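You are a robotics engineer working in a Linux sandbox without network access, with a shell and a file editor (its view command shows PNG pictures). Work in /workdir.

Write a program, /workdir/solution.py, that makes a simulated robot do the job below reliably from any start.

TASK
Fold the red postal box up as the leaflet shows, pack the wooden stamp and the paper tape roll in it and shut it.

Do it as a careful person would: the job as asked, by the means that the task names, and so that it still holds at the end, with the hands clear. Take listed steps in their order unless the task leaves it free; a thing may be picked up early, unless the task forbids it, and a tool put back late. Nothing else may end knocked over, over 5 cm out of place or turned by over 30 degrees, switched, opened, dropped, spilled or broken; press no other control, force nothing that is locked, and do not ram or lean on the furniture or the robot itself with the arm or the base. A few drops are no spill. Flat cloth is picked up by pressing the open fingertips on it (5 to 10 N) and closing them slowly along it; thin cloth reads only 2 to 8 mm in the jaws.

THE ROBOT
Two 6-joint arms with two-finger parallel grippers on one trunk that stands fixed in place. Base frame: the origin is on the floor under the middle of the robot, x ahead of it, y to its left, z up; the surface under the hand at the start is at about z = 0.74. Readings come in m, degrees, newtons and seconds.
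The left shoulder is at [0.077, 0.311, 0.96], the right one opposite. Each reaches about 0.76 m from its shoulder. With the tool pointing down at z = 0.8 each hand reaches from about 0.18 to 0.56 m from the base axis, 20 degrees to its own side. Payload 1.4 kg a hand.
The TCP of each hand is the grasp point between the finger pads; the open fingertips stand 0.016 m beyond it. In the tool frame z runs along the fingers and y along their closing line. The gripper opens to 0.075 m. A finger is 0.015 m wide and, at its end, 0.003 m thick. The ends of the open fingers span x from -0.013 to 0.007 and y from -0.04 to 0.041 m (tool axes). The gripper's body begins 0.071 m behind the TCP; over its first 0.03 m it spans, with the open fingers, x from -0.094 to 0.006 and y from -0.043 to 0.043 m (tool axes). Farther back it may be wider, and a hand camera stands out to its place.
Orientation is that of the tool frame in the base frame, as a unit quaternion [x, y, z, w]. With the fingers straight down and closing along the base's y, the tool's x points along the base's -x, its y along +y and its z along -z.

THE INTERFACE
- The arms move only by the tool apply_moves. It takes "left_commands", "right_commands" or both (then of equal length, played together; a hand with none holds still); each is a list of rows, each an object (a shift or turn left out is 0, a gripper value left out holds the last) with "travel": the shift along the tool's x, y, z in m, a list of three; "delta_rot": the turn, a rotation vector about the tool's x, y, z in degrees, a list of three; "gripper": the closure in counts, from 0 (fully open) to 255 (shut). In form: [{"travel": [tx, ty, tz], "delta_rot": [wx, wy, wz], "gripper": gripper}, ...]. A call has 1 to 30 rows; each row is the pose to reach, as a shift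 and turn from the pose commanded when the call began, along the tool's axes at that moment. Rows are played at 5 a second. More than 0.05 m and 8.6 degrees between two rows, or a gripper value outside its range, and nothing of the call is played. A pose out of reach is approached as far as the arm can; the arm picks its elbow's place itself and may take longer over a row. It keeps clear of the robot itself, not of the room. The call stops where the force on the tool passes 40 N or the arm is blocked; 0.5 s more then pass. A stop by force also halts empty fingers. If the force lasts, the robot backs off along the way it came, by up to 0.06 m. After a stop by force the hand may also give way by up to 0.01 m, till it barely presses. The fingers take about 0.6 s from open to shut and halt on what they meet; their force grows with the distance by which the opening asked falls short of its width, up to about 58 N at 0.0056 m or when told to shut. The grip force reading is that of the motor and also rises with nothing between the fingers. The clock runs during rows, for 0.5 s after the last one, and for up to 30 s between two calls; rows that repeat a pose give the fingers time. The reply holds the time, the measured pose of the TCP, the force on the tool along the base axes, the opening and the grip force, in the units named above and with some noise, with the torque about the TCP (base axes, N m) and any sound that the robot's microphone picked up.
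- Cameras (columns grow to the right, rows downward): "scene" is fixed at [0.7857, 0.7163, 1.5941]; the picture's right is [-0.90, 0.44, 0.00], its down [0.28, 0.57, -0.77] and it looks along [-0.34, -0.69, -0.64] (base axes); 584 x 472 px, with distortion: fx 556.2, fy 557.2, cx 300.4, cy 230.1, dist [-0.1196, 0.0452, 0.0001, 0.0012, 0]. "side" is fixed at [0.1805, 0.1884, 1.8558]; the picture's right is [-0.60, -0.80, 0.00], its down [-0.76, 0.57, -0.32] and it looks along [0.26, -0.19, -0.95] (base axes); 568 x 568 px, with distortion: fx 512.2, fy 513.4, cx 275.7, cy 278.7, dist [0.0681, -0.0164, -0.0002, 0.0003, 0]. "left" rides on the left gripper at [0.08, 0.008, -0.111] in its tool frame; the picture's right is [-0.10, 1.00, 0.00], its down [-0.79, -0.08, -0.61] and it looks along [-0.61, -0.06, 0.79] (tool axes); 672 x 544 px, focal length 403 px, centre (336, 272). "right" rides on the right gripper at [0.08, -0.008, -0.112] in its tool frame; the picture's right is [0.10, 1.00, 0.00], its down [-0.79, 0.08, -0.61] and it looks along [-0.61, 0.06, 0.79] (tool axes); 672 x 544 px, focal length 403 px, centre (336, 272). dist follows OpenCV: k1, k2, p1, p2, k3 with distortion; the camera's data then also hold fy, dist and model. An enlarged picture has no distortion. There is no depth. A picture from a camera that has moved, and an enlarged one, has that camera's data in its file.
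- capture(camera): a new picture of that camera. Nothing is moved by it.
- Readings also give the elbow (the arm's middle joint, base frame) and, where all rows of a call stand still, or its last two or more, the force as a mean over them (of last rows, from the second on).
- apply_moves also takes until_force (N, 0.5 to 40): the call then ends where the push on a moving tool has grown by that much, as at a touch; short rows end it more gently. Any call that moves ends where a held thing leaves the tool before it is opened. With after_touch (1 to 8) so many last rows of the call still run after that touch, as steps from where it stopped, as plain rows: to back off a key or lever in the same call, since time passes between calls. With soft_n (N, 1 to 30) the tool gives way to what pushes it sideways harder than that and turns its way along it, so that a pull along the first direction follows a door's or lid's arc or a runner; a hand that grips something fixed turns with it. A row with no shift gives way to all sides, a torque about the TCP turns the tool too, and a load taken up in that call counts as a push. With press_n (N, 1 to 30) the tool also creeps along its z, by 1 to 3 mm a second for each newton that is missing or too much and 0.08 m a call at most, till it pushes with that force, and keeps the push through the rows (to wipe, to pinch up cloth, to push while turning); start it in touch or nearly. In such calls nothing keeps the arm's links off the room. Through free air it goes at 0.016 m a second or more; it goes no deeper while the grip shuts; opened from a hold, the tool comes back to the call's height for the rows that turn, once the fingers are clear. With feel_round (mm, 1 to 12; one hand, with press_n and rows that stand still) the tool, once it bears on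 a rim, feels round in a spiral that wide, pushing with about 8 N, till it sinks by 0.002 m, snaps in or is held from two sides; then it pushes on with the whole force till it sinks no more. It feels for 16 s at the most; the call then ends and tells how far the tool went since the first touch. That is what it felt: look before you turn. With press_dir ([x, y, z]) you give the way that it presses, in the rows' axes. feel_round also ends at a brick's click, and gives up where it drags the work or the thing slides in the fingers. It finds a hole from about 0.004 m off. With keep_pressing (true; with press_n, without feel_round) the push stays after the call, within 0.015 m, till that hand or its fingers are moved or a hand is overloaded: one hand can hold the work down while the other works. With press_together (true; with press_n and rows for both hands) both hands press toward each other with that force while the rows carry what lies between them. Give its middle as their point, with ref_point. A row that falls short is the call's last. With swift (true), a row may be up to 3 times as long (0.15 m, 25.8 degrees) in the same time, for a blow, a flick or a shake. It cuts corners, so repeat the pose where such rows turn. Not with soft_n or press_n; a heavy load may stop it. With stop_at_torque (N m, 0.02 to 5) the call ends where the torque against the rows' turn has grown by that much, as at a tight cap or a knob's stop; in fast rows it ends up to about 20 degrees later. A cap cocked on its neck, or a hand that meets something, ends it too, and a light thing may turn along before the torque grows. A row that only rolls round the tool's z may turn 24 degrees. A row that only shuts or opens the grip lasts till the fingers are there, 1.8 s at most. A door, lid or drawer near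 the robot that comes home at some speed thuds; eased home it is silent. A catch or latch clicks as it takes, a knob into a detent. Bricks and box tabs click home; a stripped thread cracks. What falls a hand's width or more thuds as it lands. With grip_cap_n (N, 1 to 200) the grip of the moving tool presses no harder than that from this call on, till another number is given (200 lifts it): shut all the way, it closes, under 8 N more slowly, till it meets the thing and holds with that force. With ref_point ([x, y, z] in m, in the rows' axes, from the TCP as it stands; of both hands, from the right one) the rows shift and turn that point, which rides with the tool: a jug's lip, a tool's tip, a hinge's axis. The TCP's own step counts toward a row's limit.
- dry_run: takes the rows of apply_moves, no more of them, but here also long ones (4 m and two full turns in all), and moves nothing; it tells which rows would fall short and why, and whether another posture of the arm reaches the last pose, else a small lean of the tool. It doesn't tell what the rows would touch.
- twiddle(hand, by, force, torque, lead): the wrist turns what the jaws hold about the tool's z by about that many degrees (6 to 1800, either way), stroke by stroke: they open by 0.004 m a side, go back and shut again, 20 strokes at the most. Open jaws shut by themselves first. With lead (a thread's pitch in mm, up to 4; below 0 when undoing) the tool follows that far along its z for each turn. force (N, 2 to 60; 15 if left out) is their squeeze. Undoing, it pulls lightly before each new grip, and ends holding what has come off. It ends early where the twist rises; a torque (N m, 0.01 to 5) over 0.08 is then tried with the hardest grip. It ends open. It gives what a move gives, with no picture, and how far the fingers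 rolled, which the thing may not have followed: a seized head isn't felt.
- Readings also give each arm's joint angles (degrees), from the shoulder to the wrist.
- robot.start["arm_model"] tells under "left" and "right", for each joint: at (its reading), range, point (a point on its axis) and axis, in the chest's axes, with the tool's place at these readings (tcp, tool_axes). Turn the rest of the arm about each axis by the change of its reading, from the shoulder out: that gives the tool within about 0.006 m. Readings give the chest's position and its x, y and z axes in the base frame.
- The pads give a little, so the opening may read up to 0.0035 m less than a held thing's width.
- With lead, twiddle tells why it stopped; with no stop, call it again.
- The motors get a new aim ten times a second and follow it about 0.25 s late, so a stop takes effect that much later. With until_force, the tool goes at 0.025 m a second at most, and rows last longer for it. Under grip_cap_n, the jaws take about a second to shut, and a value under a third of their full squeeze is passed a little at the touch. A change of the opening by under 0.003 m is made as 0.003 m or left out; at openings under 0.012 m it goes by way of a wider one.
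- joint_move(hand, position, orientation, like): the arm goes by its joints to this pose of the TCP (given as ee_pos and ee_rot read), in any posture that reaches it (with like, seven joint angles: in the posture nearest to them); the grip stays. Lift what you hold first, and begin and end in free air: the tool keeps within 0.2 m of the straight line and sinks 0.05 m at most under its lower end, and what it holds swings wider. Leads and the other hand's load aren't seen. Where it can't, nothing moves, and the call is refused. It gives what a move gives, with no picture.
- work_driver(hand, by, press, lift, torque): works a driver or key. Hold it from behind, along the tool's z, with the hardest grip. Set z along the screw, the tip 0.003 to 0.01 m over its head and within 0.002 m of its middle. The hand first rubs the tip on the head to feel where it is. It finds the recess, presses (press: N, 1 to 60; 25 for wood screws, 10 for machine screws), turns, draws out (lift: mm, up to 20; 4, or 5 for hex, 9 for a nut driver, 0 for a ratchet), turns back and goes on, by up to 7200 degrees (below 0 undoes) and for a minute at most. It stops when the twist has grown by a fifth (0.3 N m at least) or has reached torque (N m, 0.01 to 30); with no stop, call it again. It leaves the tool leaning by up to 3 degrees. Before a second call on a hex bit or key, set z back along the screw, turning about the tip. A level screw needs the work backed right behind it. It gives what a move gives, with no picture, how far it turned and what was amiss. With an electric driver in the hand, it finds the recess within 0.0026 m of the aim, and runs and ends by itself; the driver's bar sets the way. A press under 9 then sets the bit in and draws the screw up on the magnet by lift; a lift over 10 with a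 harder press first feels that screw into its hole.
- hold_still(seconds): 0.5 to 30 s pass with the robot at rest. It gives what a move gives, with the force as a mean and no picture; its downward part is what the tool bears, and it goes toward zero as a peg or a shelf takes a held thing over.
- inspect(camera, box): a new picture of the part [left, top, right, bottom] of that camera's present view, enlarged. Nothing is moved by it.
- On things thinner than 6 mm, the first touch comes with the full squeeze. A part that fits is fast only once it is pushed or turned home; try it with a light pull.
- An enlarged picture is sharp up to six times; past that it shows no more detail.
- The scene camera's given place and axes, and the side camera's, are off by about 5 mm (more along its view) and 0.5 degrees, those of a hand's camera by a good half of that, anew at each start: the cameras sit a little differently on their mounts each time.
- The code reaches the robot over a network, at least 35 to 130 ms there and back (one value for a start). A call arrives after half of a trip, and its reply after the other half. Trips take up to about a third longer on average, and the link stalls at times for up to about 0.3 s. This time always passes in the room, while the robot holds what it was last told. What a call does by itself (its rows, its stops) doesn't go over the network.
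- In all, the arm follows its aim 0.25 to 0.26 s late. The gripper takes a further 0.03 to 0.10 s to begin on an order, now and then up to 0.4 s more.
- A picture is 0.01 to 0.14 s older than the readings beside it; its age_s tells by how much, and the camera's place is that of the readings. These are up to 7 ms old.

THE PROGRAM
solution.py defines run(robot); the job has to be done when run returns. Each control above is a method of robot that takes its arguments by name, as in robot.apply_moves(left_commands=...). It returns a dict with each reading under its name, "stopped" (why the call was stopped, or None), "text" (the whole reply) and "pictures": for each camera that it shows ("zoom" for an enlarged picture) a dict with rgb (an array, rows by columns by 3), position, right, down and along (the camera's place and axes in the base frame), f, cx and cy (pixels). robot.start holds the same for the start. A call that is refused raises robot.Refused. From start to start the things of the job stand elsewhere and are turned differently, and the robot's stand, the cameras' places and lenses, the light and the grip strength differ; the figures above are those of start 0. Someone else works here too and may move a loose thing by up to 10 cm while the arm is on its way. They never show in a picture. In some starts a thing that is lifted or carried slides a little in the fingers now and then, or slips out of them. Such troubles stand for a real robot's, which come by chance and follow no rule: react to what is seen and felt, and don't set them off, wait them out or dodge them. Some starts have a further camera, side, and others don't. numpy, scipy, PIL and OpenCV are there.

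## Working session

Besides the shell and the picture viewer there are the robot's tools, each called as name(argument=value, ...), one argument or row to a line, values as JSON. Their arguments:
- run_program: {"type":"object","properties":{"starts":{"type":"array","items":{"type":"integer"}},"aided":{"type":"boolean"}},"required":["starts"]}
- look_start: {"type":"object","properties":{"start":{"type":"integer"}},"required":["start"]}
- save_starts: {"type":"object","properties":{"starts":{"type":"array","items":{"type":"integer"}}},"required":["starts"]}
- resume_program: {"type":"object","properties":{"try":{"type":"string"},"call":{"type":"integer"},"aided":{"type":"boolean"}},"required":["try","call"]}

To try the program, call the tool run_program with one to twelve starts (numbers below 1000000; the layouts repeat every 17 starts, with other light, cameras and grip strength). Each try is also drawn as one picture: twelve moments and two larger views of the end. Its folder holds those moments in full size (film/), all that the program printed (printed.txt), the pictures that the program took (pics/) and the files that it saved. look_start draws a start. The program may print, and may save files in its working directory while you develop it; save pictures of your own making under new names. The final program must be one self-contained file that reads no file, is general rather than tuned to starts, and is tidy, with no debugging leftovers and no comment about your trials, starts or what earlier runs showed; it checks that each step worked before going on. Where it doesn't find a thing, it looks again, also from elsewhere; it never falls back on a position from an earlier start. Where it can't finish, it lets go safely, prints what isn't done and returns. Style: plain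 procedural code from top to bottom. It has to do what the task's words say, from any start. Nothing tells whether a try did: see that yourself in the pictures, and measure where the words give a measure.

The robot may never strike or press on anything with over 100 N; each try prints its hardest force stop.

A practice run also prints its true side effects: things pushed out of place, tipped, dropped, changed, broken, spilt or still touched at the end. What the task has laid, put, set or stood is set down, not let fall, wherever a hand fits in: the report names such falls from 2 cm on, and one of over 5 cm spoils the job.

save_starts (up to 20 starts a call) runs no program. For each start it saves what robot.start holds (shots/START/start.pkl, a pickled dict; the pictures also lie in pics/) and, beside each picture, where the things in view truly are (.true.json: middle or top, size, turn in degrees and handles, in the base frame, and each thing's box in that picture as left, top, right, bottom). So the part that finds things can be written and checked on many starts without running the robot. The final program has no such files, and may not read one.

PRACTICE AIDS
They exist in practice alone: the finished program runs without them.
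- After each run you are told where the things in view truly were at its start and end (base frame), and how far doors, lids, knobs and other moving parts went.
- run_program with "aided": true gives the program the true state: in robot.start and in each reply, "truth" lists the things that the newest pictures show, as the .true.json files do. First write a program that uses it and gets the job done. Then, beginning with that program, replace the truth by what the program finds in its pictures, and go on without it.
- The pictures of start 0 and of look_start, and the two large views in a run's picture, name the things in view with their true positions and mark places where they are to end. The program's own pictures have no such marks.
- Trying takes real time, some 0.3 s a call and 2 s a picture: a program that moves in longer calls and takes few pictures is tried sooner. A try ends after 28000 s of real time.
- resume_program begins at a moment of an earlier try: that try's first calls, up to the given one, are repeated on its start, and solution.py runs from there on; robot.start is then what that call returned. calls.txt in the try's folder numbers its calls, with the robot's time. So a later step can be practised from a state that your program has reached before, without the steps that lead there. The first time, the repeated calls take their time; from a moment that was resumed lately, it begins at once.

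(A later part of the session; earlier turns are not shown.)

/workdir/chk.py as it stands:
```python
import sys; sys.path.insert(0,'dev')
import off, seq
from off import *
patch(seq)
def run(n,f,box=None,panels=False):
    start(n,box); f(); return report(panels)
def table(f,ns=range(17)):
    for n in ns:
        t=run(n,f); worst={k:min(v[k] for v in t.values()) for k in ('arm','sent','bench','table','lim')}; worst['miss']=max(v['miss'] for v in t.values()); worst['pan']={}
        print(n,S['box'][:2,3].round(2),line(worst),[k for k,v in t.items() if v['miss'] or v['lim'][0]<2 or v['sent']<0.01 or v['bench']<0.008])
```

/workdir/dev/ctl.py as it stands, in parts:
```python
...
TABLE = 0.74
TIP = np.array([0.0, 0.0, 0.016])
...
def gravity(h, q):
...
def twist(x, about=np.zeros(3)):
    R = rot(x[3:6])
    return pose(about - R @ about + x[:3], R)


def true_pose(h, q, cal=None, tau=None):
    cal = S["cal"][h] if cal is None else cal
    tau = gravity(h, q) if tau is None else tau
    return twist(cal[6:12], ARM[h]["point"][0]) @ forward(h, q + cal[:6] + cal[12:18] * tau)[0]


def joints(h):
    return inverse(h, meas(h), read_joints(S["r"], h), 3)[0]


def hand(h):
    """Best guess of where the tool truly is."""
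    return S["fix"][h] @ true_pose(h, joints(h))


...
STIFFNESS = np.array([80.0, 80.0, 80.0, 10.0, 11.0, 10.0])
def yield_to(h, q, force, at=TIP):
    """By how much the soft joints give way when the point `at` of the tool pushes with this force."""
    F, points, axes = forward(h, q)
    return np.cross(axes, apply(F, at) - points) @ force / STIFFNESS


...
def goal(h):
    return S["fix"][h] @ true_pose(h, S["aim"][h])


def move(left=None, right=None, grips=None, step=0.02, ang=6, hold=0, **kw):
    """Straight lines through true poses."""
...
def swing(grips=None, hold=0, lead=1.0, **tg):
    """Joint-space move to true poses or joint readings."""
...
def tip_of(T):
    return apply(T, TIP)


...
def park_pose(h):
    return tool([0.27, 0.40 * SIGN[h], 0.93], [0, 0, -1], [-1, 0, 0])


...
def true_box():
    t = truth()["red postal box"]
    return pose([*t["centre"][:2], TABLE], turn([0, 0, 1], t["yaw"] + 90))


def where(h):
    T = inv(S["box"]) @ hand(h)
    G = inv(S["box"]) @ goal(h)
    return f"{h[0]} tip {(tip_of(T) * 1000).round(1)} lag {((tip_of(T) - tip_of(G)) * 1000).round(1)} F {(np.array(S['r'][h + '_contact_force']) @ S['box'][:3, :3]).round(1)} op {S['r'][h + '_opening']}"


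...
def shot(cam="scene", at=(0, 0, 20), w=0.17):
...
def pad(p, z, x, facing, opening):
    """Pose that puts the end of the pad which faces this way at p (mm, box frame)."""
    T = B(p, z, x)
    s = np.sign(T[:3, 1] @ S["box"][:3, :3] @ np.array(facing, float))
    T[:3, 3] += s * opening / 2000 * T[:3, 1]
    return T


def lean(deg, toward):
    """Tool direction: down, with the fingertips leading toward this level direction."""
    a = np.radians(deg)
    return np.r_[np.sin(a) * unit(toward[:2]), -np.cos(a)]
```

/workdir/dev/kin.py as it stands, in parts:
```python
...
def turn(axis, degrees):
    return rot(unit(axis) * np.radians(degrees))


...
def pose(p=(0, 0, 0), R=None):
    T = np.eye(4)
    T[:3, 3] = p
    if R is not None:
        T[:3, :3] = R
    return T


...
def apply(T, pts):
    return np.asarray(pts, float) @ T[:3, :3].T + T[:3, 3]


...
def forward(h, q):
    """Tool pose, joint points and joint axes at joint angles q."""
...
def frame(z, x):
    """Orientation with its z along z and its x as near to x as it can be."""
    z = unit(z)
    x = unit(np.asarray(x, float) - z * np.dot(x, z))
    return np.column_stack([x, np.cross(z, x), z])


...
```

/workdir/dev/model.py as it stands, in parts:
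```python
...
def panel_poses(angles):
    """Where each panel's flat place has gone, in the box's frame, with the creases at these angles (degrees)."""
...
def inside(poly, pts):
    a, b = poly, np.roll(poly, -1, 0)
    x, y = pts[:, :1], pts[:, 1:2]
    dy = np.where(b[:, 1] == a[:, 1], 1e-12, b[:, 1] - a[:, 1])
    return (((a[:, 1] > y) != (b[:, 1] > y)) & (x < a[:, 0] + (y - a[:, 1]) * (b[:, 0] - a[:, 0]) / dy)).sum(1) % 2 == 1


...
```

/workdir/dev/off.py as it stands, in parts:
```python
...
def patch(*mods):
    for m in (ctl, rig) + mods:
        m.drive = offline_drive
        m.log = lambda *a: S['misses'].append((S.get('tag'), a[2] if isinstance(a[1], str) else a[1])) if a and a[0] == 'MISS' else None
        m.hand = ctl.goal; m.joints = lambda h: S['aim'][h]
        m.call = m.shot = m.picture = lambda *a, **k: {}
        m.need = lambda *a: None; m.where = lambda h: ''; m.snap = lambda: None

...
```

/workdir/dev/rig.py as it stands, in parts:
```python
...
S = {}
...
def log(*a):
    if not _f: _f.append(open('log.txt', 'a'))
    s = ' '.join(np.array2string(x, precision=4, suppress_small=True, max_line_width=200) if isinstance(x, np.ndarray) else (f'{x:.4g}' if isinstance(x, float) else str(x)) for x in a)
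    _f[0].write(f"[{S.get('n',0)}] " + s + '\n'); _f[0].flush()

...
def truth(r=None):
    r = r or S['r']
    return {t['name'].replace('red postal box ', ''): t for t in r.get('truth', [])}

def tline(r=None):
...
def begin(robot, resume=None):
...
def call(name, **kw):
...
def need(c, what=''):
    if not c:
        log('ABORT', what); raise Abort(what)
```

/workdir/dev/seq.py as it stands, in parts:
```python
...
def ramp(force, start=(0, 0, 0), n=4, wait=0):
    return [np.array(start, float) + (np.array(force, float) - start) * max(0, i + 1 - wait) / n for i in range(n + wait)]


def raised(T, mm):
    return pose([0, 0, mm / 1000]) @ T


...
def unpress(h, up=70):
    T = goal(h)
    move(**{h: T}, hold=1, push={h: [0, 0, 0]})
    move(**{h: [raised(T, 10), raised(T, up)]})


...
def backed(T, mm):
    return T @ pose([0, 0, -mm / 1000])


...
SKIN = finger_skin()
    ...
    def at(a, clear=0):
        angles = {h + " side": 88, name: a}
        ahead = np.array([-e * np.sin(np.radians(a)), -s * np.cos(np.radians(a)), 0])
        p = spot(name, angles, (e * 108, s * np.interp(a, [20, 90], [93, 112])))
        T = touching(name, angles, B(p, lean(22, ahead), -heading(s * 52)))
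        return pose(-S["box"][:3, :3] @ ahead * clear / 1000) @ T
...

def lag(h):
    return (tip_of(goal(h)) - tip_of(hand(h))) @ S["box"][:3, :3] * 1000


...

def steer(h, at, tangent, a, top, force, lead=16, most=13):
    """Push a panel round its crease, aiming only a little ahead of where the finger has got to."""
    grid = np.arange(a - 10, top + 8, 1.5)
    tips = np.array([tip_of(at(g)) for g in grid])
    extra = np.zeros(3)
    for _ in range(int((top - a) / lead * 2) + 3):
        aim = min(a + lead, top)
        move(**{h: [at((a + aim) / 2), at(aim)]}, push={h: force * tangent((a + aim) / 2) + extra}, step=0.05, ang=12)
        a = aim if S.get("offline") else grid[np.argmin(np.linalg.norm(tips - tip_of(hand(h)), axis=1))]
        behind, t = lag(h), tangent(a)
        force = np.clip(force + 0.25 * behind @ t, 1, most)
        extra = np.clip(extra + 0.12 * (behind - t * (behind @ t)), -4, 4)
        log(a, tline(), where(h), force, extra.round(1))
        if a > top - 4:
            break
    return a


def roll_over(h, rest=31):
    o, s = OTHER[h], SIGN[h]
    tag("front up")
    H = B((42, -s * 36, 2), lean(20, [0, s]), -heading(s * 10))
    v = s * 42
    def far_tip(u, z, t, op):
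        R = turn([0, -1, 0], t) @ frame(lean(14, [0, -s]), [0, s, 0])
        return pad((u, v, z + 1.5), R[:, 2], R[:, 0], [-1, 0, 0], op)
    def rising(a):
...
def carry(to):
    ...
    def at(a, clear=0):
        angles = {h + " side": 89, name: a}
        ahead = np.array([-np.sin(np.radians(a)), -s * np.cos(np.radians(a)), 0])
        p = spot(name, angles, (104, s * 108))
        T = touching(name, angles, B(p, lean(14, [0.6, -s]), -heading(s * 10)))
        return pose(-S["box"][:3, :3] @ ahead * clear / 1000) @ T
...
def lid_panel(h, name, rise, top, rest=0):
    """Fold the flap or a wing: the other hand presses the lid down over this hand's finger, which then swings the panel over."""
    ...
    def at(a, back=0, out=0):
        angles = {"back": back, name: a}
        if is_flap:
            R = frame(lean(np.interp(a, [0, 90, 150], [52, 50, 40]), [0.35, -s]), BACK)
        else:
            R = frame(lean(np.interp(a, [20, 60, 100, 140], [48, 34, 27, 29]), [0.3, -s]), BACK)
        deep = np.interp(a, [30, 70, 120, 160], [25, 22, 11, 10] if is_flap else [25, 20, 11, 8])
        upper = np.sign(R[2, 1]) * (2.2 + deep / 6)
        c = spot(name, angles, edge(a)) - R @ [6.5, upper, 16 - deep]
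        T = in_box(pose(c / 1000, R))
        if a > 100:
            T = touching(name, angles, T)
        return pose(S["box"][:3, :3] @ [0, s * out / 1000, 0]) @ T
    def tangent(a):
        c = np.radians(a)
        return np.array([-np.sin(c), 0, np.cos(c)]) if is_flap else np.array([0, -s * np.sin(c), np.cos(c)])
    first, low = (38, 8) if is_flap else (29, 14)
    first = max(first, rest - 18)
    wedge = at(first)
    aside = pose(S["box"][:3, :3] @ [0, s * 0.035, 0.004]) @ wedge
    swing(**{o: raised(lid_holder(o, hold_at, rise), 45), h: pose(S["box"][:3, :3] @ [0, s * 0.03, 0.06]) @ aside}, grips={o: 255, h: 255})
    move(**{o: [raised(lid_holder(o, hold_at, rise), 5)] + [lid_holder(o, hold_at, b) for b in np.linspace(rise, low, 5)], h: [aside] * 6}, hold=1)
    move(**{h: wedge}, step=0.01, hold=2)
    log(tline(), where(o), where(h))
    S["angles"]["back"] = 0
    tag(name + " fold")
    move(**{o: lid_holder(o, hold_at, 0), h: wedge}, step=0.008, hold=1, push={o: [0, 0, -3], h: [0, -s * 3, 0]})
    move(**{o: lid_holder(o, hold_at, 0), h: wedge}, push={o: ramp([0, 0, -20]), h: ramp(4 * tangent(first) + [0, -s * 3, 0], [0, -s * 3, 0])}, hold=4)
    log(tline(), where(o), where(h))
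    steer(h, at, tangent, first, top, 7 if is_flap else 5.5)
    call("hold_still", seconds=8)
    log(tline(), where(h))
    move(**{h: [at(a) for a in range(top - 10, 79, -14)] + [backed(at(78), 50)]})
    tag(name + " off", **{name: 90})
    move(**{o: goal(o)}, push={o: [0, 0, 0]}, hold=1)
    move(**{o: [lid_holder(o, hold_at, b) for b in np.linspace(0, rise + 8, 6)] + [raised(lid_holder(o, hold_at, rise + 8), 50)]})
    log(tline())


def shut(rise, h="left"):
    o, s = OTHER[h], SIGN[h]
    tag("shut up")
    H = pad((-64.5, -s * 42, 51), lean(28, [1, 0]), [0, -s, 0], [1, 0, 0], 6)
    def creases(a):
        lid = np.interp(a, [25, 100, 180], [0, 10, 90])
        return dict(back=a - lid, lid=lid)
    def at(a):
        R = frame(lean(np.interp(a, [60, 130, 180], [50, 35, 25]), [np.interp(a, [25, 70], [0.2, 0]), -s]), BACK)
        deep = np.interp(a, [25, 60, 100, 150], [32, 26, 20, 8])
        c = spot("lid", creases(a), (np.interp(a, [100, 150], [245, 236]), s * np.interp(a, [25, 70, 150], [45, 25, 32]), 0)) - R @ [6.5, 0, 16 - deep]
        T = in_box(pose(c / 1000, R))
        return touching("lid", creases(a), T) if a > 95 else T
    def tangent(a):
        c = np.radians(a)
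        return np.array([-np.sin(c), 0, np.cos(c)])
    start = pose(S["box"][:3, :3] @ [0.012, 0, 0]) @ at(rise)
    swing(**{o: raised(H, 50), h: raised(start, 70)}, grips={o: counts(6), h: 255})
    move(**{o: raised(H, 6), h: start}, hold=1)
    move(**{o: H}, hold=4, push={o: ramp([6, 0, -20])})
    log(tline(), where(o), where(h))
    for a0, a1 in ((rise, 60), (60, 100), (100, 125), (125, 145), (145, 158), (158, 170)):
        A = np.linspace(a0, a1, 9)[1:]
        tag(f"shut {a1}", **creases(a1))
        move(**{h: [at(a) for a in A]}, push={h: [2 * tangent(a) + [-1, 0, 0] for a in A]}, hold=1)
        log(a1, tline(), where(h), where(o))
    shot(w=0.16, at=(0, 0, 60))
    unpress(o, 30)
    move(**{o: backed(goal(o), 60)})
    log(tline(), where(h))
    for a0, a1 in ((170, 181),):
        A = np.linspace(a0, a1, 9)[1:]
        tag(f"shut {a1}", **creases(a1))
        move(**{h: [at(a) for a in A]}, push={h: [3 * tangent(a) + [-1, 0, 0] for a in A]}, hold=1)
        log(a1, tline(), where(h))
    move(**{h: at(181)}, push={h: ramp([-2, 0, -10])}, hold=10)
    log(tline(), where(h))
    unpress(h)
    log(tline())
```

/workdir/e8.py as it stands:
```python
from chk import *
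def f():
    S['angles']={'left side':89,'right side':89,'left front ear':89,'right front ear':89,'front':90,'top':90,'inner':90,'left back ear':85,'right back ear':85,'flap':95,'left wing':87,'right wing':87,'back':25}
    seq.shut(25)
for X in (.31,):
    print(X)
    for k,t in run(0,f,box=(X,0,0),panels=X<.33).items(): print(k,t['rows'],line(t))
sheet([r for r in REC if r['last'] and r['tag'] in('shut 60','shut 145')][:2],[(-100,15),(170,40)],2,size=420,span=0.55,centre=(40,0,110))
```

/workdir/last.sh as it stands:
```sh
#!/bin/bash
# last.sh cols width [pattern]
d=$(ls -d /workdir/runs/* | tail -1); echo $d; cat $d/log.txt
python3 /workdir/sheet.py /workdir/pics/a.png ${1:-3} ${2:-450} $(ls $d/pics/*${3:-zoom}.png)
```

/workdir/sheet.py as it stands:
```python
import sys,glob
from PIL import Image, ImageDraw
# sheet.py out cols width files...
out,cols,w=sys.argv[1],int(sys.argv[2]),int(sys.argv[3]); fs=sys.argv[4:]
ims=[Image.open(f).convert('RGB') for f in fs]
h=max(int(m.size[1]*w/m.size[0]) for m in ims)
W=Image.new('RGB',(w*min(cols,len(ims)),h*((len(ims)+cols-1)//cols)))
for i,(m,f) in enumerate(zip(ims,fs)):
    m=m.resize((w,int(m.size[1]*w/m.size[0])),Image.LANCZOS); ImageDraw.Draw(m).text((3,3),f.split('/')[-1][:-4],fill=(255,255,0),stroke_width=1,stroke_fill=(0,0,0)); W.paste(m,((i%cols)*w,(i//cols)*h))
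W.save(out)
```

```bash
cd /workdir; python3 - <<'E'
s=open('dev/seq.py').read()
s=s.replace("H = pad((-64.5, -s * 42, 51), lean(28, [1, 0]), [0, -s, 0], [1, 0, 0], 6)","""R = turn([0, -1, 0], 25) @ frame(lean(16, [0, s]), [0, -s, 0])
    H = pad((-64.5, -s * 46, 52), R[:, 2], R[:, 0], [1, 0, 0], 6)""")
s=s.replace("[45, 25, 32])","[45, 25, 36])").replace("[60, 130, 180], [50, 35, 25]","[60, 130, 180], [50, 45, 40]")
s=s.replace("ramp([6, 0, -20])","ramp([6, 0, -16])")
open('dev/seq.py','w').write(s)
E
python3 e8.py | cut -c1-80
```

```text
0.31
shut up 28 miss   0 lim  17r3 arm 170/170 bench  -3 table  71 r:front=2 r:top=-1
shut 60 12 miss   0 lim  17r3 arm 154/148 bench  -3 table  77 l:lid=0 l:flap=1 r
shut 100 10 miss   0 lim  17r3 arm  67/ 79 bench  -3 table 102 r:front=2 r:top=-
shut 125 10 miss   0 lim  17r3 arm  53/ 68 bench  -3 table 102 r:front=2 r:top=-
shut 145 10 miss   0 lim  17r3 arm  53/ 52 bench  -3 table 102 r:front=2 r:top=-
shut 158 10 miss   0 lim  17r3 arm  44/ 50 bench  -3 table 102 l:lid=0 r:front=2
shut 170 18 miss   0 lim  17r3 arm  39/ 35 bench  -3 table 102 r:front=2 r:top=-
shut 181 32 miss   0 lim  21l3 arm  67/ 67 bench   9 table  82 l:lid=0
```

```bash
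cd /workdir; sed -i 's/frame(lean(16, \[0, s\]), \[0, -s, 0\])/frame(lean(13, [0, s]), [0.15, -s, 0])/' dev/seq.py; python3 e8.py | cut -c1-80 | tail -3
```

```text
shut 158 10 miss   0 lim  19r3 arm  48/ 50 bench -13 table 102 r:front=3 r:top=-
shut 170 22 miss   0 lim  19r3 arm  41/ 37 bench -13 table 102 l:lid=0 r:front=3
shut 181 28 miss   0 lim  21l3 arm  68/ 68 bench   9 table  82 l:lid=0
```

resume_program(
  try="039_start0",
  call=239,
  aided=true,
)

```text
start 0: the program ran to its end; ended at 548 s after 19 calls; force stops 0; side effects: none; picture: runs/040_start0/film.png
truly, at the start (base frame, m): red postal box middle [0.389, -0.012, 0.741], turned -97.0 degrees; wooden stamp middle [0.374, 0.184, 0.749], turned -5.0 degrees; red postal box inside top [0.391, -0.012, 0.743], turned -97.0 degrees; paper tape roll middle [0.388, -0.258, 0.749], turned 84.0 degrees; red postal box right side middle [0.375, -0.117, 0.741], turned to -0.0 degrees (shut 90.0, open 0.0); red postal box right front ear middle [0.281, -0.104, 0.741], turned to -0.0 degrees (shut 90.0, open 0.0); red postal box right back ear middle [0.467, -0.128, 0.741], turned to 0.0 degrees (shut 90.0, open 0.0); red postal box front wall middle [0.296, 0.0, 0.741], turned to -0.0 degrees (shut 90.0, open 0.0); red postal box wall top middle [0.269, 0.003, 0.741], turned to -0.0 degrees (shut 90.0, open 0.0); red postal box back wall middle [0.481, -0.024, 0.741], turned to -0.0 degrees (shut 90.0, open 0.0); red postal box right lid wing middle [0.559, -0.13, 0.741], turned to 0.0 degrees (shut 90.0, open 0.0); red postal box inner wall middle [0.242, 0.007, 0.741], turned to 0.0 degrees (shut 90.0, open 0.0); red postal box lid middle [0.569, -0.035, 0.741], turned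 to 0.0 degrees (shut 90.0, open 0.0); red postal box left side middle [0.402, 0.093, 0.741], turned to -0.0 degrees (shut 90.0, open 0.0); red postal box left front ear middle [0.308, 0.105, 0.741], turned to -0.0 degrees (shut 90.0, open 0.0); red postal box left back ear middle [0.494, 0.081, 0.741], turned to 0.0 degrees (shut 90.0, open 0.0)
truly, at the end (base frame, m): red postal box middle [0.336, 0.104, 0.741], turned -107.0 degrees; wooden stamp middle [0.379, 0.2, 0.749], turned -17.0 degrees; red postal box inside top [0.338, 0.104, 0.743], turned -107.0 degrees; paper tape roll middle [0.388, -0.258, 0.749], turned 84.0 degrees; red postal box left side middle [0.36, 0.182, 0.766], turned to 89.5 degrees (shut 90.0, open 0.0); red postal box left lid wing middle [0.421, 0.157, 0.84], turned to 95.9 degrees (shut 90.0, open 0.0); red postal box wall top middle [0.273, 0.123, 0.79], turned to 87.4 degrees (shut 90.0, open 0.0); red postal box front wall middle [0.27, 0.124, 0.766], turned to 89.4 degrees (shut 90.0, open 0.0); red postal box inner wall middle [0.276, 0.122, 0.766], turned to 91.7 degrees (shut 90.0, open 0.0); red postal box lid flap middle [0.385, 0.089, 0.895], turned to 100.2 degrees (shut 90.0, open 0.0); red postal box left back ear middle [0.416, 0.137, 0.766], turned to 86.7 degrees (shut 90.0, open 0.0); red postal box lid middle [0.417, 0.08, 0.841], turned to 53.1 degrees (shut 90.0, open 0.0); red postal box back wall middle [0.417, 0.08, 0.76], turned to 50.5 degrees (shut 90.0, open 0.0); red postal box right lid wing middle [0.378, 0.013, 0.84], turned to 96.7 degrees (shut 90.0, open 0.0); red postal box right side middle [0.312, 0.026, 0.766], turned to 89.5 degrees (shut 90.0, open 0.0); red postal box right back ear middle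 [0.385, 0.032, 0.766], turned to 86.7 degrees (shut 90.0, open 0.0)
truly, parts that move: red postal box right side turns from 90 (shut) to 0 (open) degrees: -0 at the start, -0 to 89.5 on the way, 89.5 at the end; red postal box right front ear turns from 90 (shut) to 0 (open) degrees: -0 at the start, -0 to -0 on the way, -0 at the end; red postal box right back ear turns from 90 (shut) to 0 (open) degrees: 0 at the start, 0 to 90 on the way, 86.7 at the end; red postal box front wall turns from 90 (shut) to 0 (open) degrees: -0 at the start, -0 to 90.5 on the way, 89.4 at the end; red postal box wall top turns from 90 (shut) to 0 (open) degrees: -0 at the start, -0 to 87.5 on the way, 87.4 at the end; red postal box back wall turns from 90 (shut) to 0 (open) degrees: -0 at the start, -0 to 90.5 on the way, 50.5 at the end; red postal box right lid wing turns from 90 (shut) to 0 (open) degrees: 0 at the start, 0 to 162.5 on the way, 96.7 at the end; red postal box inner wall turns from 90 (shut) to 0 (open) degrees: 0 at the start, 0 to 91.7 on the way, 91.7 at the end
```

```bash
cd /workdir; ./last.sh 2 500
```

```text
/workdir/runs/040_start0
[242] KEY right hand out of reach, approached as f row 2 (row 2: the arm would meet the robot's body; short by 0.01 m and 2.0 degrees)
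[242]  r tip [-64.5 -51.7  51.4] lag [-2.6 -6.1 -2. ] F [-1.8 -0.1  6.7] op 0.0059 l tip [252.   22.2  55.9] lag [-0.4  0.5  1.4] F [0.8 0.7 1.3] op 0.0
[243] 60 lid=6 Rbackear=87 backwall=55 Lbackear=87 l tip [161.7   7.7 139.7] lag [-7.2 -2.   5.5] F [ 4.8 -0.3 -0.4] op 0.0 r tip [-64.4 -51.8  51.4] lag [-2.5 -6.2 -2. ] F [-1.  -0.4  6.4] op 0.0059
[244] 100 lid=12 Rbackear=90 Lbackear=90 backwall=90 l tip [ 45.8  14.1 160. ] lag [-11.7  -0.4  -2.3] F [ 3.7 -0.7  0.1] op 0.0 r tip [-64.3 -51.7  51.4] lag [-2.4 -6.1 -2. ] F [-1.6 -1.2  6.6] op 0.0059
[245] 125 box=0.309,0.007,1,t0 lid=36 l tip [  0.4  25.9 141.6] lag [-11.    3.3  -3.5] F [ 4.2 -0.5  0.4] op 0.0 r tip [-64.3 -51.7  51.4] lag [-2.4 -6.1 -2. ] F [-0.1  0.1  7.7] op 0.0059
[246] 145 lid=56 l tip [-29.4  32.  115.5] lag [-11.7   3.   -2.4] F [ 2.7 -0.1  0.1] op 0.0 r tip [-64.2 -51.7  51.4] lag [-2.3 -6.1 -2. ] F [-1.2 -0.8  7.1] op 0.0059
[247] 158 lidflap=107 lid=66 l tip [-35.8  30.7  93.9] lag [-4.4  0.1 -1.7] F [1.4 0.9 2.3] op 0.0 r tip [-64.  -51.7  51.3] lag [-2.2 -6.1 -2. ] F [-1.3 -0.9  6. ] op 0.0058
[248] 170 box=0.309,0.008,1,t0 lidflap=116 lid=80 l tip [-46.3  33.6  70.1] lag [-6.4  2.9 -2.4] F [1.8 2.2 3.9] op 0.0 r tip [-63.9 -51.7  51.3] lag [-2.1 -6.1 -2. ] F [-2.1 -0.7  6.6] op 0.0056
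[252] box=0.312,0.013,6,t0 lidflap=100 l tip [-46.8  33.8  69.6] lag [-6.9  3.  -2.9] F [1.2 0.8 2.1] op 0.0
[253] 181 box=0.308,0.016,6,t0 lid=93 l tip [-54.2  37.3  44.8] lag [-10.    6.4  -5.4] F [0.  1.1 2.3] op 0.0
[254] KEY left hand out of reach, approached as fa row 4 (row 4: the arm would meet the robot's body; short by 0.01 m and 2.0 degrees)
[254]  l tip [-54.5  37.8  43. ] lag [-10.4   7.   -7.3] F [1.3 0.  7.3] op 0.0
[256] box=0.311,0.011,8,t0 lid=62 backwall=82
[257] box=0.336,0.104,-17,t0 Lbackear=87 lid=53 backwall=50 Rbackear=87
[258] 
```

View /workdir/pics/a.png

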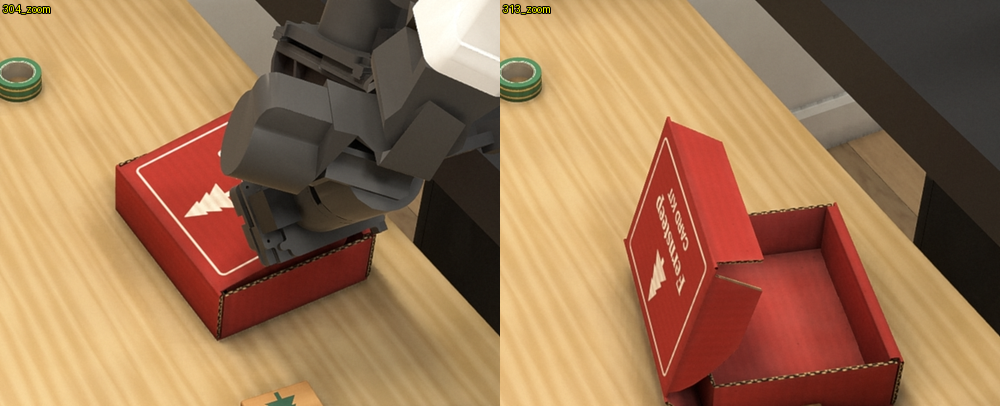

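```bash
cd /workdir
cat > e9.py <<'E'
import sys; sys.path.insert(0,'dev')
from ctl import *
import pickle,glob
def load(run,n):
    st=pickle.load(open(glob.glob(f'runs/{run:03d}_*')[0]+f'/st/{n}.pkl','rb')); S.update(st['S']); ARM.update(st['ARM'])
load(38,171)
for h in HANDS: print(h,np.degrees(S['cal'][h][:6]).round(2),S['cal'][h][12:18].round(4))
def loaded(h,F,c=None):
    q=joints(h); T,p,a=forward(h,q); cal=S['cal'][h].copy()
    tau=np.cross(a,apply(T,TIP)-p)@F
    return twist(cal[6:12],ARM[h]['point'][0])@forward(h,q+cal[:6]+cal[12:18]*gravity(h,q)+(np.abs(cal[12:18]) if c is None else c)*tau)[0],tau
for run,n,h in ((38,171,'left'),(38,195,'right'),(39,216,'left'),(39,230,'right'),(37,153,'left'),(39,242,'right'),(33,125,'left'),(33,133,'right')):
    load(run,n); F=np.array(S['r'][h+'_contact_force'])
    T,tau=loaded(h,F)
    print(run,n,h,F,tau.round(1),((tip_of(hand(h))-tip_of(goal(h)))*1000).round(1),((tip_of(T)-tip_of(goal(h)))*1000).round(1), np.degrees(joints(h)-S['aim'][h]).round(1))
E
python3 e9.py
```

```text
left [-0.71 -0.8   0.38  1.16 -1.74  1.4 ] [ 0.      0.0007  0.0007 -0.0015 -0.0128  0.    ]
right [ 1.17 -0.68 -0.34  1.47  3.9  -1.73] [-0.      0.0005  0.0014 -0.0019 -0.0122 -0.    ]
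38 171 left [-2.3  1.9 20.6] [-0.2 -9.5 -4.6 -0.4 -1.1  0.2] [-11.2   4.4  -4.4] [-9.9  1.1  0.7] [ 0.   0.4 -0.2  2.8 -0.3 -0.3]
38 195 right [-0.6 -1.2 21. ] [ -0.3 -10.1  -5.3  -0.8  -1.4   0.3] [-10.8  -7.3  -4. ] [-8.7 -3.   1.6] [-0.1  0.3 -0.5  3.6  0.2 -0.7]
39 216 left [-2.2  1.9 20.9] [-0.2 -9.5 -4.6 -0.4 -1.1  0.3] [-12.4   6.   -4.4] [-11.1   2.7   0.7] [-0.2  0.3 -0.   3.  -0.7 -0.3]
39 230 right [-2.  -1.3 23.5] [ -0.  -10.8  -5.4  -0.6  -1.7   0.4] [-12.1  -8.9  -4.2] [-10.2  -4.1   1.7] [-0.1  0.1 -0.1  3.6  0.3 -0.7]
37 153 left [-0.2 -0.3 18.6] [ 0.2 -9.  -5.  -1.1 -1.1  0.3] [-6.2  4.3 -4.2] [-4.6  0.9  0.8] [-0.1  0.4 -0.1  1.6  0.  -0.5]
39 242 right [-5.8 -4.4 25.7] [ 0.6 -5.6 -3.  -0.8 -2.4 -0.1] [-0.8 -8.9 -4.6] [-2.2 -3.8 -0.3] [-0.4 -0.3  0.5  1.1  1.7 -1. ]
33 125 left [-1.6  1.2 21. ] [ 0.1 -6.4 -2.8  0.3 -1.4  0.2] [-6.6  5.8 -2.6] [-7.1  2.3  0.5] [ 0.2  0.   0.5  1.2  0.7 -0. ]
33 133 right [-1.5 -0.2 18.9] [ 0.4 -5.8 -2.7  0.1 -1.7  0.3] [-4.7 -7.5 -3. ] [-5.2 -3.4  0.1] [-0.1  0.   0.5  1.   0.8 -0.3]
```

```bash
cd /workdir; python3 - <<'E'
s=open('dev/ctl.py').read()
s=s.replace('''def hand(h):
    """Best guess of where the tool truly is."""
    return S["fix"][h] @ true_pose(h, joints(h))
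''','''def hand(h, push=None):
    """Best guess of where the tool truly is, while it pushes with this force (box frame)."""
    q = joints(h)
    tau = gravity(h, q)
    if push is not None:
        tau = tau + yield_to(h, q, S["box"][:3, :3] @ push) * STIFFNESS
    return S["fix"][h] @ true_pose(h, q, tau=tau)
''')
open('dev/ctl.py','w').write(s)
s=open('dev/off.py').read()
s=s.replace("m.hand = ctl.goal;","m.hand = lambda h, push=None: ctl.goal(h);")
open('dev/off.py','w').write(s)
s=open('dev/seq.py').read()
s=s.replace('''def lag(h):
    return (tip_of(goal(h)) - tip_of(hand(h))) @''','''def lag(h, push=None):
    return (tip_of(goal(h)) - tip_of(hand(h, push))) @''')
a=s.index("def steer("); b=s.index("def roll_over(")
s=s[:a]+'''def steer(h, at, tangent, a, top, force, lead=18, most=13):
    """Push a panel round its crease, aiming only a little ahead of where the finger has got to."""
    grid = np.arange(a - 10, top + 20, 1.5)
    tips = np.array([tip_of(at(g)) for g in grid])
    extra = np.zeros(3)
    trail = []
    for _ in range(int((top - a) / lead * 2) + 5):
        aim = min(a + lead, top)
        push = force * tangent((a + aim) / 2)
        move(**{h: [at((a + aim) / 2), at(aim)]}, push={h: push + extra}, step=0.05, ang=12)
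        a = aim if S.get("offline") else grid[np.argmin(np.linalg.norm(tips - tip_of(hand(h, push)), axis=1))]
        behind, t = lag(h, push), tangent(a)
        force = np.clip(force + 0.2 * behind @ t, 1, most)
        extra = np.clip(extra + 0.1 * (behind - t * (behind @ t)), -3, 3)
        trail.append(f"{a:.0f}/{force:.1f}:" + tline().split("=")[-1])
        if a > top - 5:
            break
    log(*trail, where(h))
    return a


'''+s[b:]
s=s.replace("hold=1, push={o: [0, 0, -3], h: [0, -s * 3, 0]})","hold=3, push={o: [0, s * 2.5, -3], h: [0, -s * 3, 0]})")
s=s.replace("push={o: ramp([0, 0, -20]), h: ramp(4 * tangent(first)","push={o: ramp([1, s * 2, -18], [0, s * 2.5, -3]), h: ramp(4 * tangent(first)")
s=s.replace('''    call("hold_still", seconds=8)
    log(tline(), where(h))
    move(**{h: [at(a) for a in range(top - 10, 79, -14)] + [backed(at(78), 50)]})''','''    call("hold_still", seconds=3 if is_flap else 8)
    log(tline(), where(h))
    out = 55 if is_flap else 74
    move(**{h: [at(a) for a in range(top - 10, out, -14)] + [backed(at(out), 50)]})''')
s=s.replace("R = turn([0, -1, 0], 25) @ frame(lean(13, [0, s]), [0.15, -s, 0])","R = turn([0, -1, 0], 22) @ frame(lean(13, [0, s]), [0, -s, 0])")
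s=s.replace("ramp([6, 0, -16])","ramp([4, 0, -12])")
s=s.replace("[60, 130, 180], [50, 45, 40]","[60, 130, 168, 180], [50, 45, 40, 30]")
s=s.replace("ramp([-2, 0, -10])","ramp([0, 0, -8], [0, 0, -3])")
s=s.replace("""    unpress(o, 30)
    move(**{o: backed(goal(o), 60)})""","""    move(**{o: hand(o)}, push={o: [0, 0, 0]}, hold=1)
    move(**{o: [backed(goal(o), 15), pose(S["box"][:3, :3] @ [0, -s * 0.05, 0.02]) @ backed(goal(o), 60)]})""")
s=s.replace("""    unpress(h)
    log(tline())
""","""    unpress(h, 150)
    log(tline())
""")
s=s.replace("push={h: [2 * tangent(a) + [-1, 0, 0] for a in A]}","push={h: [(2 + 2 * (a > 150)) * tangent(a) for a in A]}").replace("push={h: [3 * tangent(a) + [-1, 0, 0] for a in A]}","push={h: [4 * tangent(a) for a in A]}")
open('dev/seq.py','w').write(s)
E
sed -i 's/for X in (.31,)/for X in (.32,)/' e8.py;  python3 e8.py | cut -c1-80 | tail -3
cat > solution.py <<'E'
import sys; sys.path.insert(0,'/workdir/dev')
from seq import *
def run(robot):
    begin(robot,(34,148))
    S['box']=true_box()
    try:
        for h,n,top in (('right','flap',120),('right','right wing',156),('left','left wing',156)):
            lid_panel(h,n,26,top)
            swing(left=park_pose('left'),right=park_pose('right')); log(tline())
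            need(truth()['red postal box']['tilt']<3)
            S['box']=true_box()
        shut(25)
        swing(left=park_pose('left'),right=park_pose('right')); log(tline())
        call('hold_still',seconds=10)
        shot(w=0.16,at=(0,0,60)); log(tline())
    except Abort: pass
E
```

```text
shut 158 10 miss   0 lim  23r3 arm  35/ 42 bench  15 table 106 l:lid=0 r:front=2
shut 170 18 miss   0 lim  19r3 arm  29/ 27 bench  15 table 106 r:front=2 r:top=-
shut 181 32 miss   0 lim  19r3 arm  77/ 77 bench  23 table  96 l:lid=0
```

resume_program(
  try="034_start0",
  call=148,
  aided=true,
)

```text
start 0: the program ran to its end; ended at 479 s after 72 calls; force stops 1, the hardest at 40 N; side effects: none; picture: runs/041_start0/film.png
truly, at the start (base frame, m): red postal box middle [0.389, -0.012, 0.741], turned -97.0 degrees; wooden stamp middle [0.374, 0.184, 0.749], turned -5.0 degrees; red postal box inside top [0.391, -0.012, 0.743], turned -97.0 degrees; paper tape roll middle [0.388, -0.258, 0.749], turned 84.0 degrees; red postal box right side middle [0.375, -0.117, 0.741], turned to -0.0 degrees (shut 90.0, open 0.0); red postal box right front ear middle [0.281, -0.104, 0.741], turned to -0.0 degrees (shut 90.0, open 0.0); red postal box right back ear middle [0.467, -0.128, 0.741], turned to 0.0 degrees (shut 90.0, open 0.0); red postal box front wall middle [0.296, 0.0, 0.741], turned to -0.0 degrees (shut 90.0, open 0.0); red postal box wall top middle [0.269, 0.003, 0.741], turned to -0.0 degrees (shut 90.0, open 0.0); red postal box back wall middle [0.481, -0.024, 0.741], turned to -0.0 degrees (shut 90.0, open 0.0); red postal box right lid wing middle [0.559, -0.13, 0.741], turned to 0.0 degrees (shut 90.0, open 0.0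); red postal box inner wall middle [0.242, 0.007, 0.741], turned to 0.0 degrees (shut 90.0, open 0.0); red postal box lid middle [0.569, -0.035, 0.741], turned to 0.0 degrees (shut 90.0, open 0.0); red postal box left side middle [0.402, 0.093, 0.741], turned to -0.0 degrees (shut 90.0, open 0.0); red postal box left front ear middle [0.308, 0.105, 0.741], turned to -0.0 degrees (shut 90.0, open 0.0); red postal box left back ear middle [0.494, 0.081, 0.741], turned to 0.0 degrees (shut 90.0, open 0.0)
truly, at the end (base frame, m): red postal box middle [0.272, 0.024, 0.741], turned -68.0 degrees; wooden stamp middle [0.374, 0.184, 0.749], turned -5.0 degrees; red postal box inside top [0.274, 0.025, 0.743], turned -68.0 degrees; paper tape roll middle [0.388, -0.258, 0.749], turned 84.0 degrees; red postal box left lid wing middle [0.332, 0.15, 0.841], turned to -2.9 degrees (shut 90.0, open 0.0); red postal box lid flap middle [0.357, 0.058, 0.92], turned to 17.5 degrees (shut 90.0, open 0.0); red postal box left side middle [0.242, 0.1, 0.766], turned to 89.0 degrees (shut 90.0, open 0.0); red postal box left back ear middle [0.315, 0.1, 0.766], turned to 85.2 degrees (shut 90.0, open 0.0); red postal box lid middle [0.366, 0.062, 0.838], turned to 51.0 degrees (shut 90.0, open 0.0); red postal box right side middle [0.302, -0.052, 0.766], turned to 89.6 degrees (shut 90.0, open 0.0); red postal box back wall middle [0.353, 0.057, 0.758], turned to 41.9 degrees (shut 90.0, open 0.0); red postal box right lid wing middle [0.379, -0.017, 0.84], turned to 86.2 degrees (shut 90.0, open 0.0); red postal box wall top middle [0.211, 0.0, 0.79], turned to 87.5 degrees (shut 90.0, open 0.0); red postal box front wall middle [0.208, -0.002, 0.766], turned to 89.4 degrees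 (shut 90.0, open 0.0); red postal box inner wall middle [0.214, 0.001, 0.766], turned to 91.6 degrees (shut 90.0, open 0.0); red postal box right back ear middle [0.355, -0.002, 0.766], turned to 85.8 degrees (shut 90.0, open 0.0)
truly, parts that move: red postal box right side turns from 90 (shut) to 0 (open) degrees: -0 at the start, -0 to 89.6 on the way, 89.6 at the end; red postal box right front ear turns from 90 (shut) to 0 (open) degrees: -0 at the start, -0 to -0 on the way, -0 at the end; red postal box right back ear turns from 90 (shut) to 0 (open) degrees: 0 at the start, 0 to 90 on the way, 85.8 at the end; red postal box front wall turns from 90 (shut) to 0 (open) degrees: -0 at the start, -0 to 90.6 on the way, 89.4 at the end; red postal box wall top turns from 90 (shut) to 0 (open) degrees: -0 at the start, -0 to 87.6 on the way, 87.5 at the end; red postal box back wall turns from 90 (shut) to 0 (open) degrees: -0 at the start, -0 to 90.5 on the way, 41.9 at the end; red postal box right lid wing turns from 90 (shut) to 0 (open) degrees: 0 at the start, 0 to 145.7 on the way, 86.2 at the end; red postal box inner wall turns from 90 (shut) to 0 (open) degrees: 0 at the start, 0 to 91.6 on the way, 91.6 at the end
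```

```bash
cd /workdir; ./last.sh 2 450 | sed 's/ op 0.0\b//g'
```

```text
/workdir/runs/041_start0
[151] box=0.328,0.007,-1,t19 backwall=26 l tip [163.7  21.5  16.2] lag [-0.1 -0.5  0.8] F [-1.9  0.6  1.5] r tip [281.7 -52.5   2.9] lag [ 0.7 -2.4  3. ] F [-4.2  0.   2.3]
[153] box=0.331,0.001,1,t26 lid=3 lidflap=22 l tip [160.5  20.2   1.1] lag [-4.5 -1.8 -0.9] F [-4.2  3.9 21. ] r tip [282.5 -44.9   4.1] lag [1.4 5.2 4.2] F [-3.5 -3.2 -3.1]
[156] 55/7.1:46 80/5.5:77 136/2.3:108 r tip [236.2 -56.6  17.5] lag [-13.7  -3.9  -8.1] F [ 0.1 -0.2 -2. ]
[157]  r tip [236.3 -56.5  17.7] lag [-13.5  -3.8  -7.9] F [ 4.8 -1.6 -2.4]
[160] box=0.318,0.010,-3,t0 lidflap=60
[161] 
[164] box=0.320,0.010,-3,t12 l tip [179.9  21.2  29.7] lag [-1.3 -0.8 -0.2] F [-1.5 -0.1  0.9] r tip [ 198.3 -101.9    2.3] lag [ 1.8 -1.5  4.3] F [-2.9 -0.4  1.5]
[166] box=0.321,0.014,-2,t24 Rlidwing=32 Llidwing=2 backwall=24 l tip [176.   19.8  -1.8] lag [-9.  -2.2 -3.8] F [-2.1  2.1 17.7] r tip [197.8 -93.1   3.6] lag [1.3 7.3 5.6] F [-2.4 -3.5 -0.8]
[176] 52/4.6:42 73/4.0:64 84/4.8:73 85/5.5: 86/6.0:78 91/6.3:82 112/5.8:96 130/5.6:116 148/5.4:138 154/5.4:145 r tip [190.7 -48.9  17.4] lag [-1.9 -4.1 -1. ] F [-1.4 -4.2  3.4]
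[177]  r tip [190.8 -48.6  17.1] lag [-1.8 -3.8 -1.3] F [-2.1 -3.6  2.7]
[180] box=0.315,0.015,-2,t0 Rlidwing=86
[181] 
[184] box=0.316,0.015,-2,t11 r tip [181.8 -24.3  30.5] lag [ 0.6 -2.3  0.6] F [-2.9 -2.3  1.2] l tip [200.7 117.8   1.3] lag [ 4.2 17.4  3.3] F [1.6 5.7 5. ]
[185] STOPPED stopped in row 3 (left hand): the force on the tool passed its limit at 40 N (the readings
[186] box=0.315,-0.004,-2,t25 Llidwing=16 r tip [176.8 -24.8  -0.8] lag [-8.2 -2.8 -2.8] F [-3.2 -1.6 18.2] l tip [194.1  88.3   2.8] lag [ -2.3 -12.1   4.8] F [ 0.9  3.4 -0.2]
[196] 48/5.0:20 66/4.9:34 78/5.4:46 97/5.3:64 114/5.3:68 124/5.8:73 133/6.2: 144/6.3: 150/6.3:75 157/5.3: l tip [191.4  56.3   9.1] lag [-1.2 11.5 -9.2] F [-3.9  9.3  4.5]
[197]  l tip [191.5  56.1   9.1] lag [-1.1 11.3 -9.2] F [-2.   8.6  4.3]
[200] box=0.308,-0.004,-2,t0 Llidwing=44
[201] 
[204]  r tip [-63.5 -51.3  50.8] lag [-1.8 -5.3 -2.3] F [-1.4  0.7 11.1] op 0.0059 l tip [251.1  22.3  50.2] lag [-1.3  0.6 -4.3] F [-0.1 -0.7  0.7]
[205] 60 lid=5 Rbackear=87 backwall=55 Lbackear=87 l tip [162.2   7.8 133.6] lag [-6.7 -1.9 -0.7] F [1.8 0.3 0.2] r tip [-63.5 -51.4  50.8] lag [-1.8 -5.4 -2.3] F [-1.7 -0.2 11.1] op 0.0059
[206] 100 box=0.308,-0.004,-1,t0 lid=10 Rbackear=90 Lbackear=90 backwall=90 l tip [ 50.9  15.9 158.3] lag [-6.6  1.4 -4. ] F [ 3.2 -0.5 -0.7] r tip [-63.4 -51.4  50.8] lag [-1.7 -5.4 -2.3] F [-2.4 -0.4 11.3] op 0.0058
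[207] 125 box=0.308,-0.003,-1,t0 lid=34 l tip [  7.2  23.1 141.5] lag [-4.2  0.5 -3.6] F [ 3.8 -0.3  0.1] r tip [-63.3 -51.4  50.8] lag [-1.6 -5.4 -2.3] F [-2.4 -0.2 11.3] op 0.0058
[208] 145 lidflap=59 lid=46 l tip [ -8.4  25.4 126.4] lag [ 9.4 -3.6  8.5] F [4.  1.8 4. ] r tip [-63.4 -51.4  50.7] lag [-1.7 -5.4 -2.4] F [-2.9  0.8 10.5] op 0.0054
[209] 158 lidflap=38 lid=61 Llidwing=37 backwall=80 l tip [ -7.5  23.5 114.4] lag [24.  -7.2 18.9] F [ 5.4  5.  12.6] r tip [-64.3 -51.5  50.6] lag [-2.6 -5.5 -2.6] F [-5.6 -0.2 12. ] op 0.0044
[210] 170 box=0.308,-0.004,-1,t0 l tip [  2.4  11.8 105. ] lag [ 42.2 -19.3  32.5] F [ 4.6  3.4 13.3] r tip [-64.2 -51.7  50.6] lag [-2.5 -5.7 -2.5] F [-6.2  0.4 11.7] op 0.0045
[213] box=0.296,0.017,15,t0 lid=79 lidflap=11 Llidwing=7 backwall=86 l tip [-33.3  26.9  74.3] lag [ 6.5 -4.1  1.9] F [ 1.  -0.4  3.2]
[214] 181 box=0.289,0.023,15,t0 lid=91 lidflap=4 Llidwing=-15 l tip [-44.3  31.9  51.6] lag [-0.1 -0.1  1.7] F [-0.3  2.5  9.5]
[215] lidflap=-3 l tip [-44.6  32.4  50.3] lag [-0.4  0.4  0.4] F [-0.1  1.6 13.5]
[217] box=0.271,0.020,20,t0 lidflap=13 lid=52 Llidwing=-3 Lbackear=86 backwall=49 Rbackear=86
[218] box=0.272,0.024,22,t0 lidflap=18 backwall=42
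[220] 
```

View /workdir/pics/a.png

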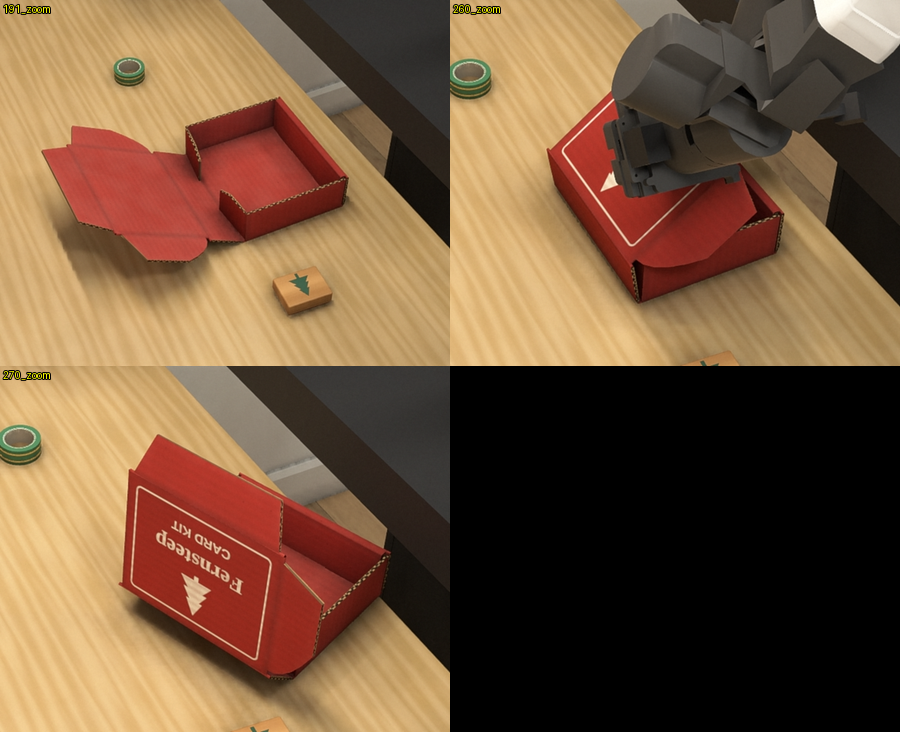

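```bash
cd /workdir; python3 - <<'E'
s=open('dev/seq.py').read()
a=s.index("def steer("); b=s.index("def roll_over(")
s=s[:a]+'''def skin(T, opening=0):
    """Points on both fingers of a tool at T, in the box's frame."""
    return apply(inv(S["box"]) @ T, np.vstack([(SKIN + [0, opening / 2000, 0]) * [1, k, 1] for k in (1, -1)]))


def bent_to(name, angles, T):
    """Angle to which fingers at T, on the panel's outer face, have folded it."""
    parent, origin, axis, outline = PANELS[name]
    pts = apply(inv(panel_poses(angles)[parent]), skin(T)) - origin
    out = np.cross([0, 0, 1], axis)
    r = np.hypot(pts @ out, pts[:, 2])
    flat = origin + np.outer(r, out) + np.outer(pts @ axis, axis)
    on = inside(outline, flat[:, :2]) & (r > 0.006)
    return np.degrees(np.arctan2(pts[on, 2], pts[on] @ out) + HALF / r[on]).max() if on.any() else 0.0


def steer(h, name, at, tangent, a, top, force, lead=16, most=12):
    """Push a panel round its crease, aiming only a little ahead of where the finger has got to."""
    extra = np.zeros(3)
    trail = []
    for _ in range(int((top - a) / lead * 2) + 5):
        aim = min(a + lead, top)
        push = force * tangent((a + aim) / 2)
        move(**{h: [at((a + aim) / 2), at(aim)]}, push={h: push + extra}, step=0.05, ang=12)
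        a = aim if S.get("offline") else max(a - 10, bent_to(name, {}, hand(h, push)))
        behind, t = lag(h, push), tangent(a)
        force = np.clip(force + 0.2 * behind @ t, 1, most)
        extra = np.clip(extra + 0.15 * (behind - t * (behind @ t)), -3, 3)
        trail.append(f"{a:.0f}/{force:.1f}:" + tline().split("=")[-1])
        if a > top - 5:
            break
    log(*trail, where(h))
    return a


'''+s[b:]
s=s.replace("steer(h, at, tangent, first,","steer(h, name, at, tangent, first,")
s=s.replace("np.interp(a, [30, 70, 120, 160], [25, 22, 11, 10] if is_flap else [25, 20, 11, 8])","np.interp(a, [40, 70, 120, 160], [22, 20, 13, 10] if is_flap else [21, 17, 14, 10])")
s=s.replace("(38, 8) if is_flap else (29, 14)","(44, 9) if is_flap else (32, 15)")
s=s.replace("""    wedge = at(first)
    aside""","""    wedge = at(first)
    wedge = raised(wedge, max(0, 3.5 - 1000 * skin(wedge)[:, 2].min()))
    aside""")
s=s.replace("push={o: [0, s * 2.5, -3], h: [0, -s * 3, 0]})","push={o: [0, s * 2.5, -3], h: ramp([0, -s * 2.5, 2])})")
s=s.replace("h: ramp(4 * tangent(first) + [0, -s * 3, 0], [0, -s * 3, 0])}","h: ramp(4 * tangent(first) + [0, -s * 2, 0], [0, -s * 2.5, 2])}")
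s=s.replace("R = turn([0, -1, 0], 22) @","R = turn([0, -1, 0], 31) @").replace("ramp([4, 0, -12])","ramp([3, 0, -8])")
s=s.replace("[np.interp(a, [25, 70], [0.2, 0]), -s]","[np.interp(a, [25, 70], [0.32, 0]), -s]")
open('dev/seq.py','w').write(s)
E
sed -i 's/for X in (.32,)/for X in (.345,.335,)/; s/X<.33/X<.34/' e8.py;  python3 e8.py | cut -c1-80 | grep -e '^0' -e ' up' -e 170
cat > solution.py <<'E'
import sys; sys.path.insert(0,'/workdir/dev')
from seq import *
def run(robot):
    begin(robot,(34,148))
    S['box']=true_box()
    try:
        for h,n,top in (('right','flap',128),('right','right wing',152),('left','left wing',152)):
            lid_panel(h,n,26,top)
            swing(left=park_pose('left'),right=park_pose('right')); log(tline())
            need(truth()['red postal box']['tilt']<3)
            S['box']=true_box()
        carry(pose([0.338,0,TABLE]))
        swing(left=park_pose('left'),right=park_pose('right')); log(tline())
    except Abort: pass
E
```

```text
0.345
shut up 28 miss   0 lim  20l3 arm 159/159 bench  22 table  72 
shut 170 22 miss   0 lim  14r3 arm  41/ 36 bench  22 table  95 
0.335
shut up 28 miss   0 lim  20r3 arm 160/160 bench  14 table  72 r:front=2 r:top=-1
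shut 170 22 miss   0 lim  13r3 arm  41/ 37 bench  14 table  95 l:lid=0 r:front=2
```

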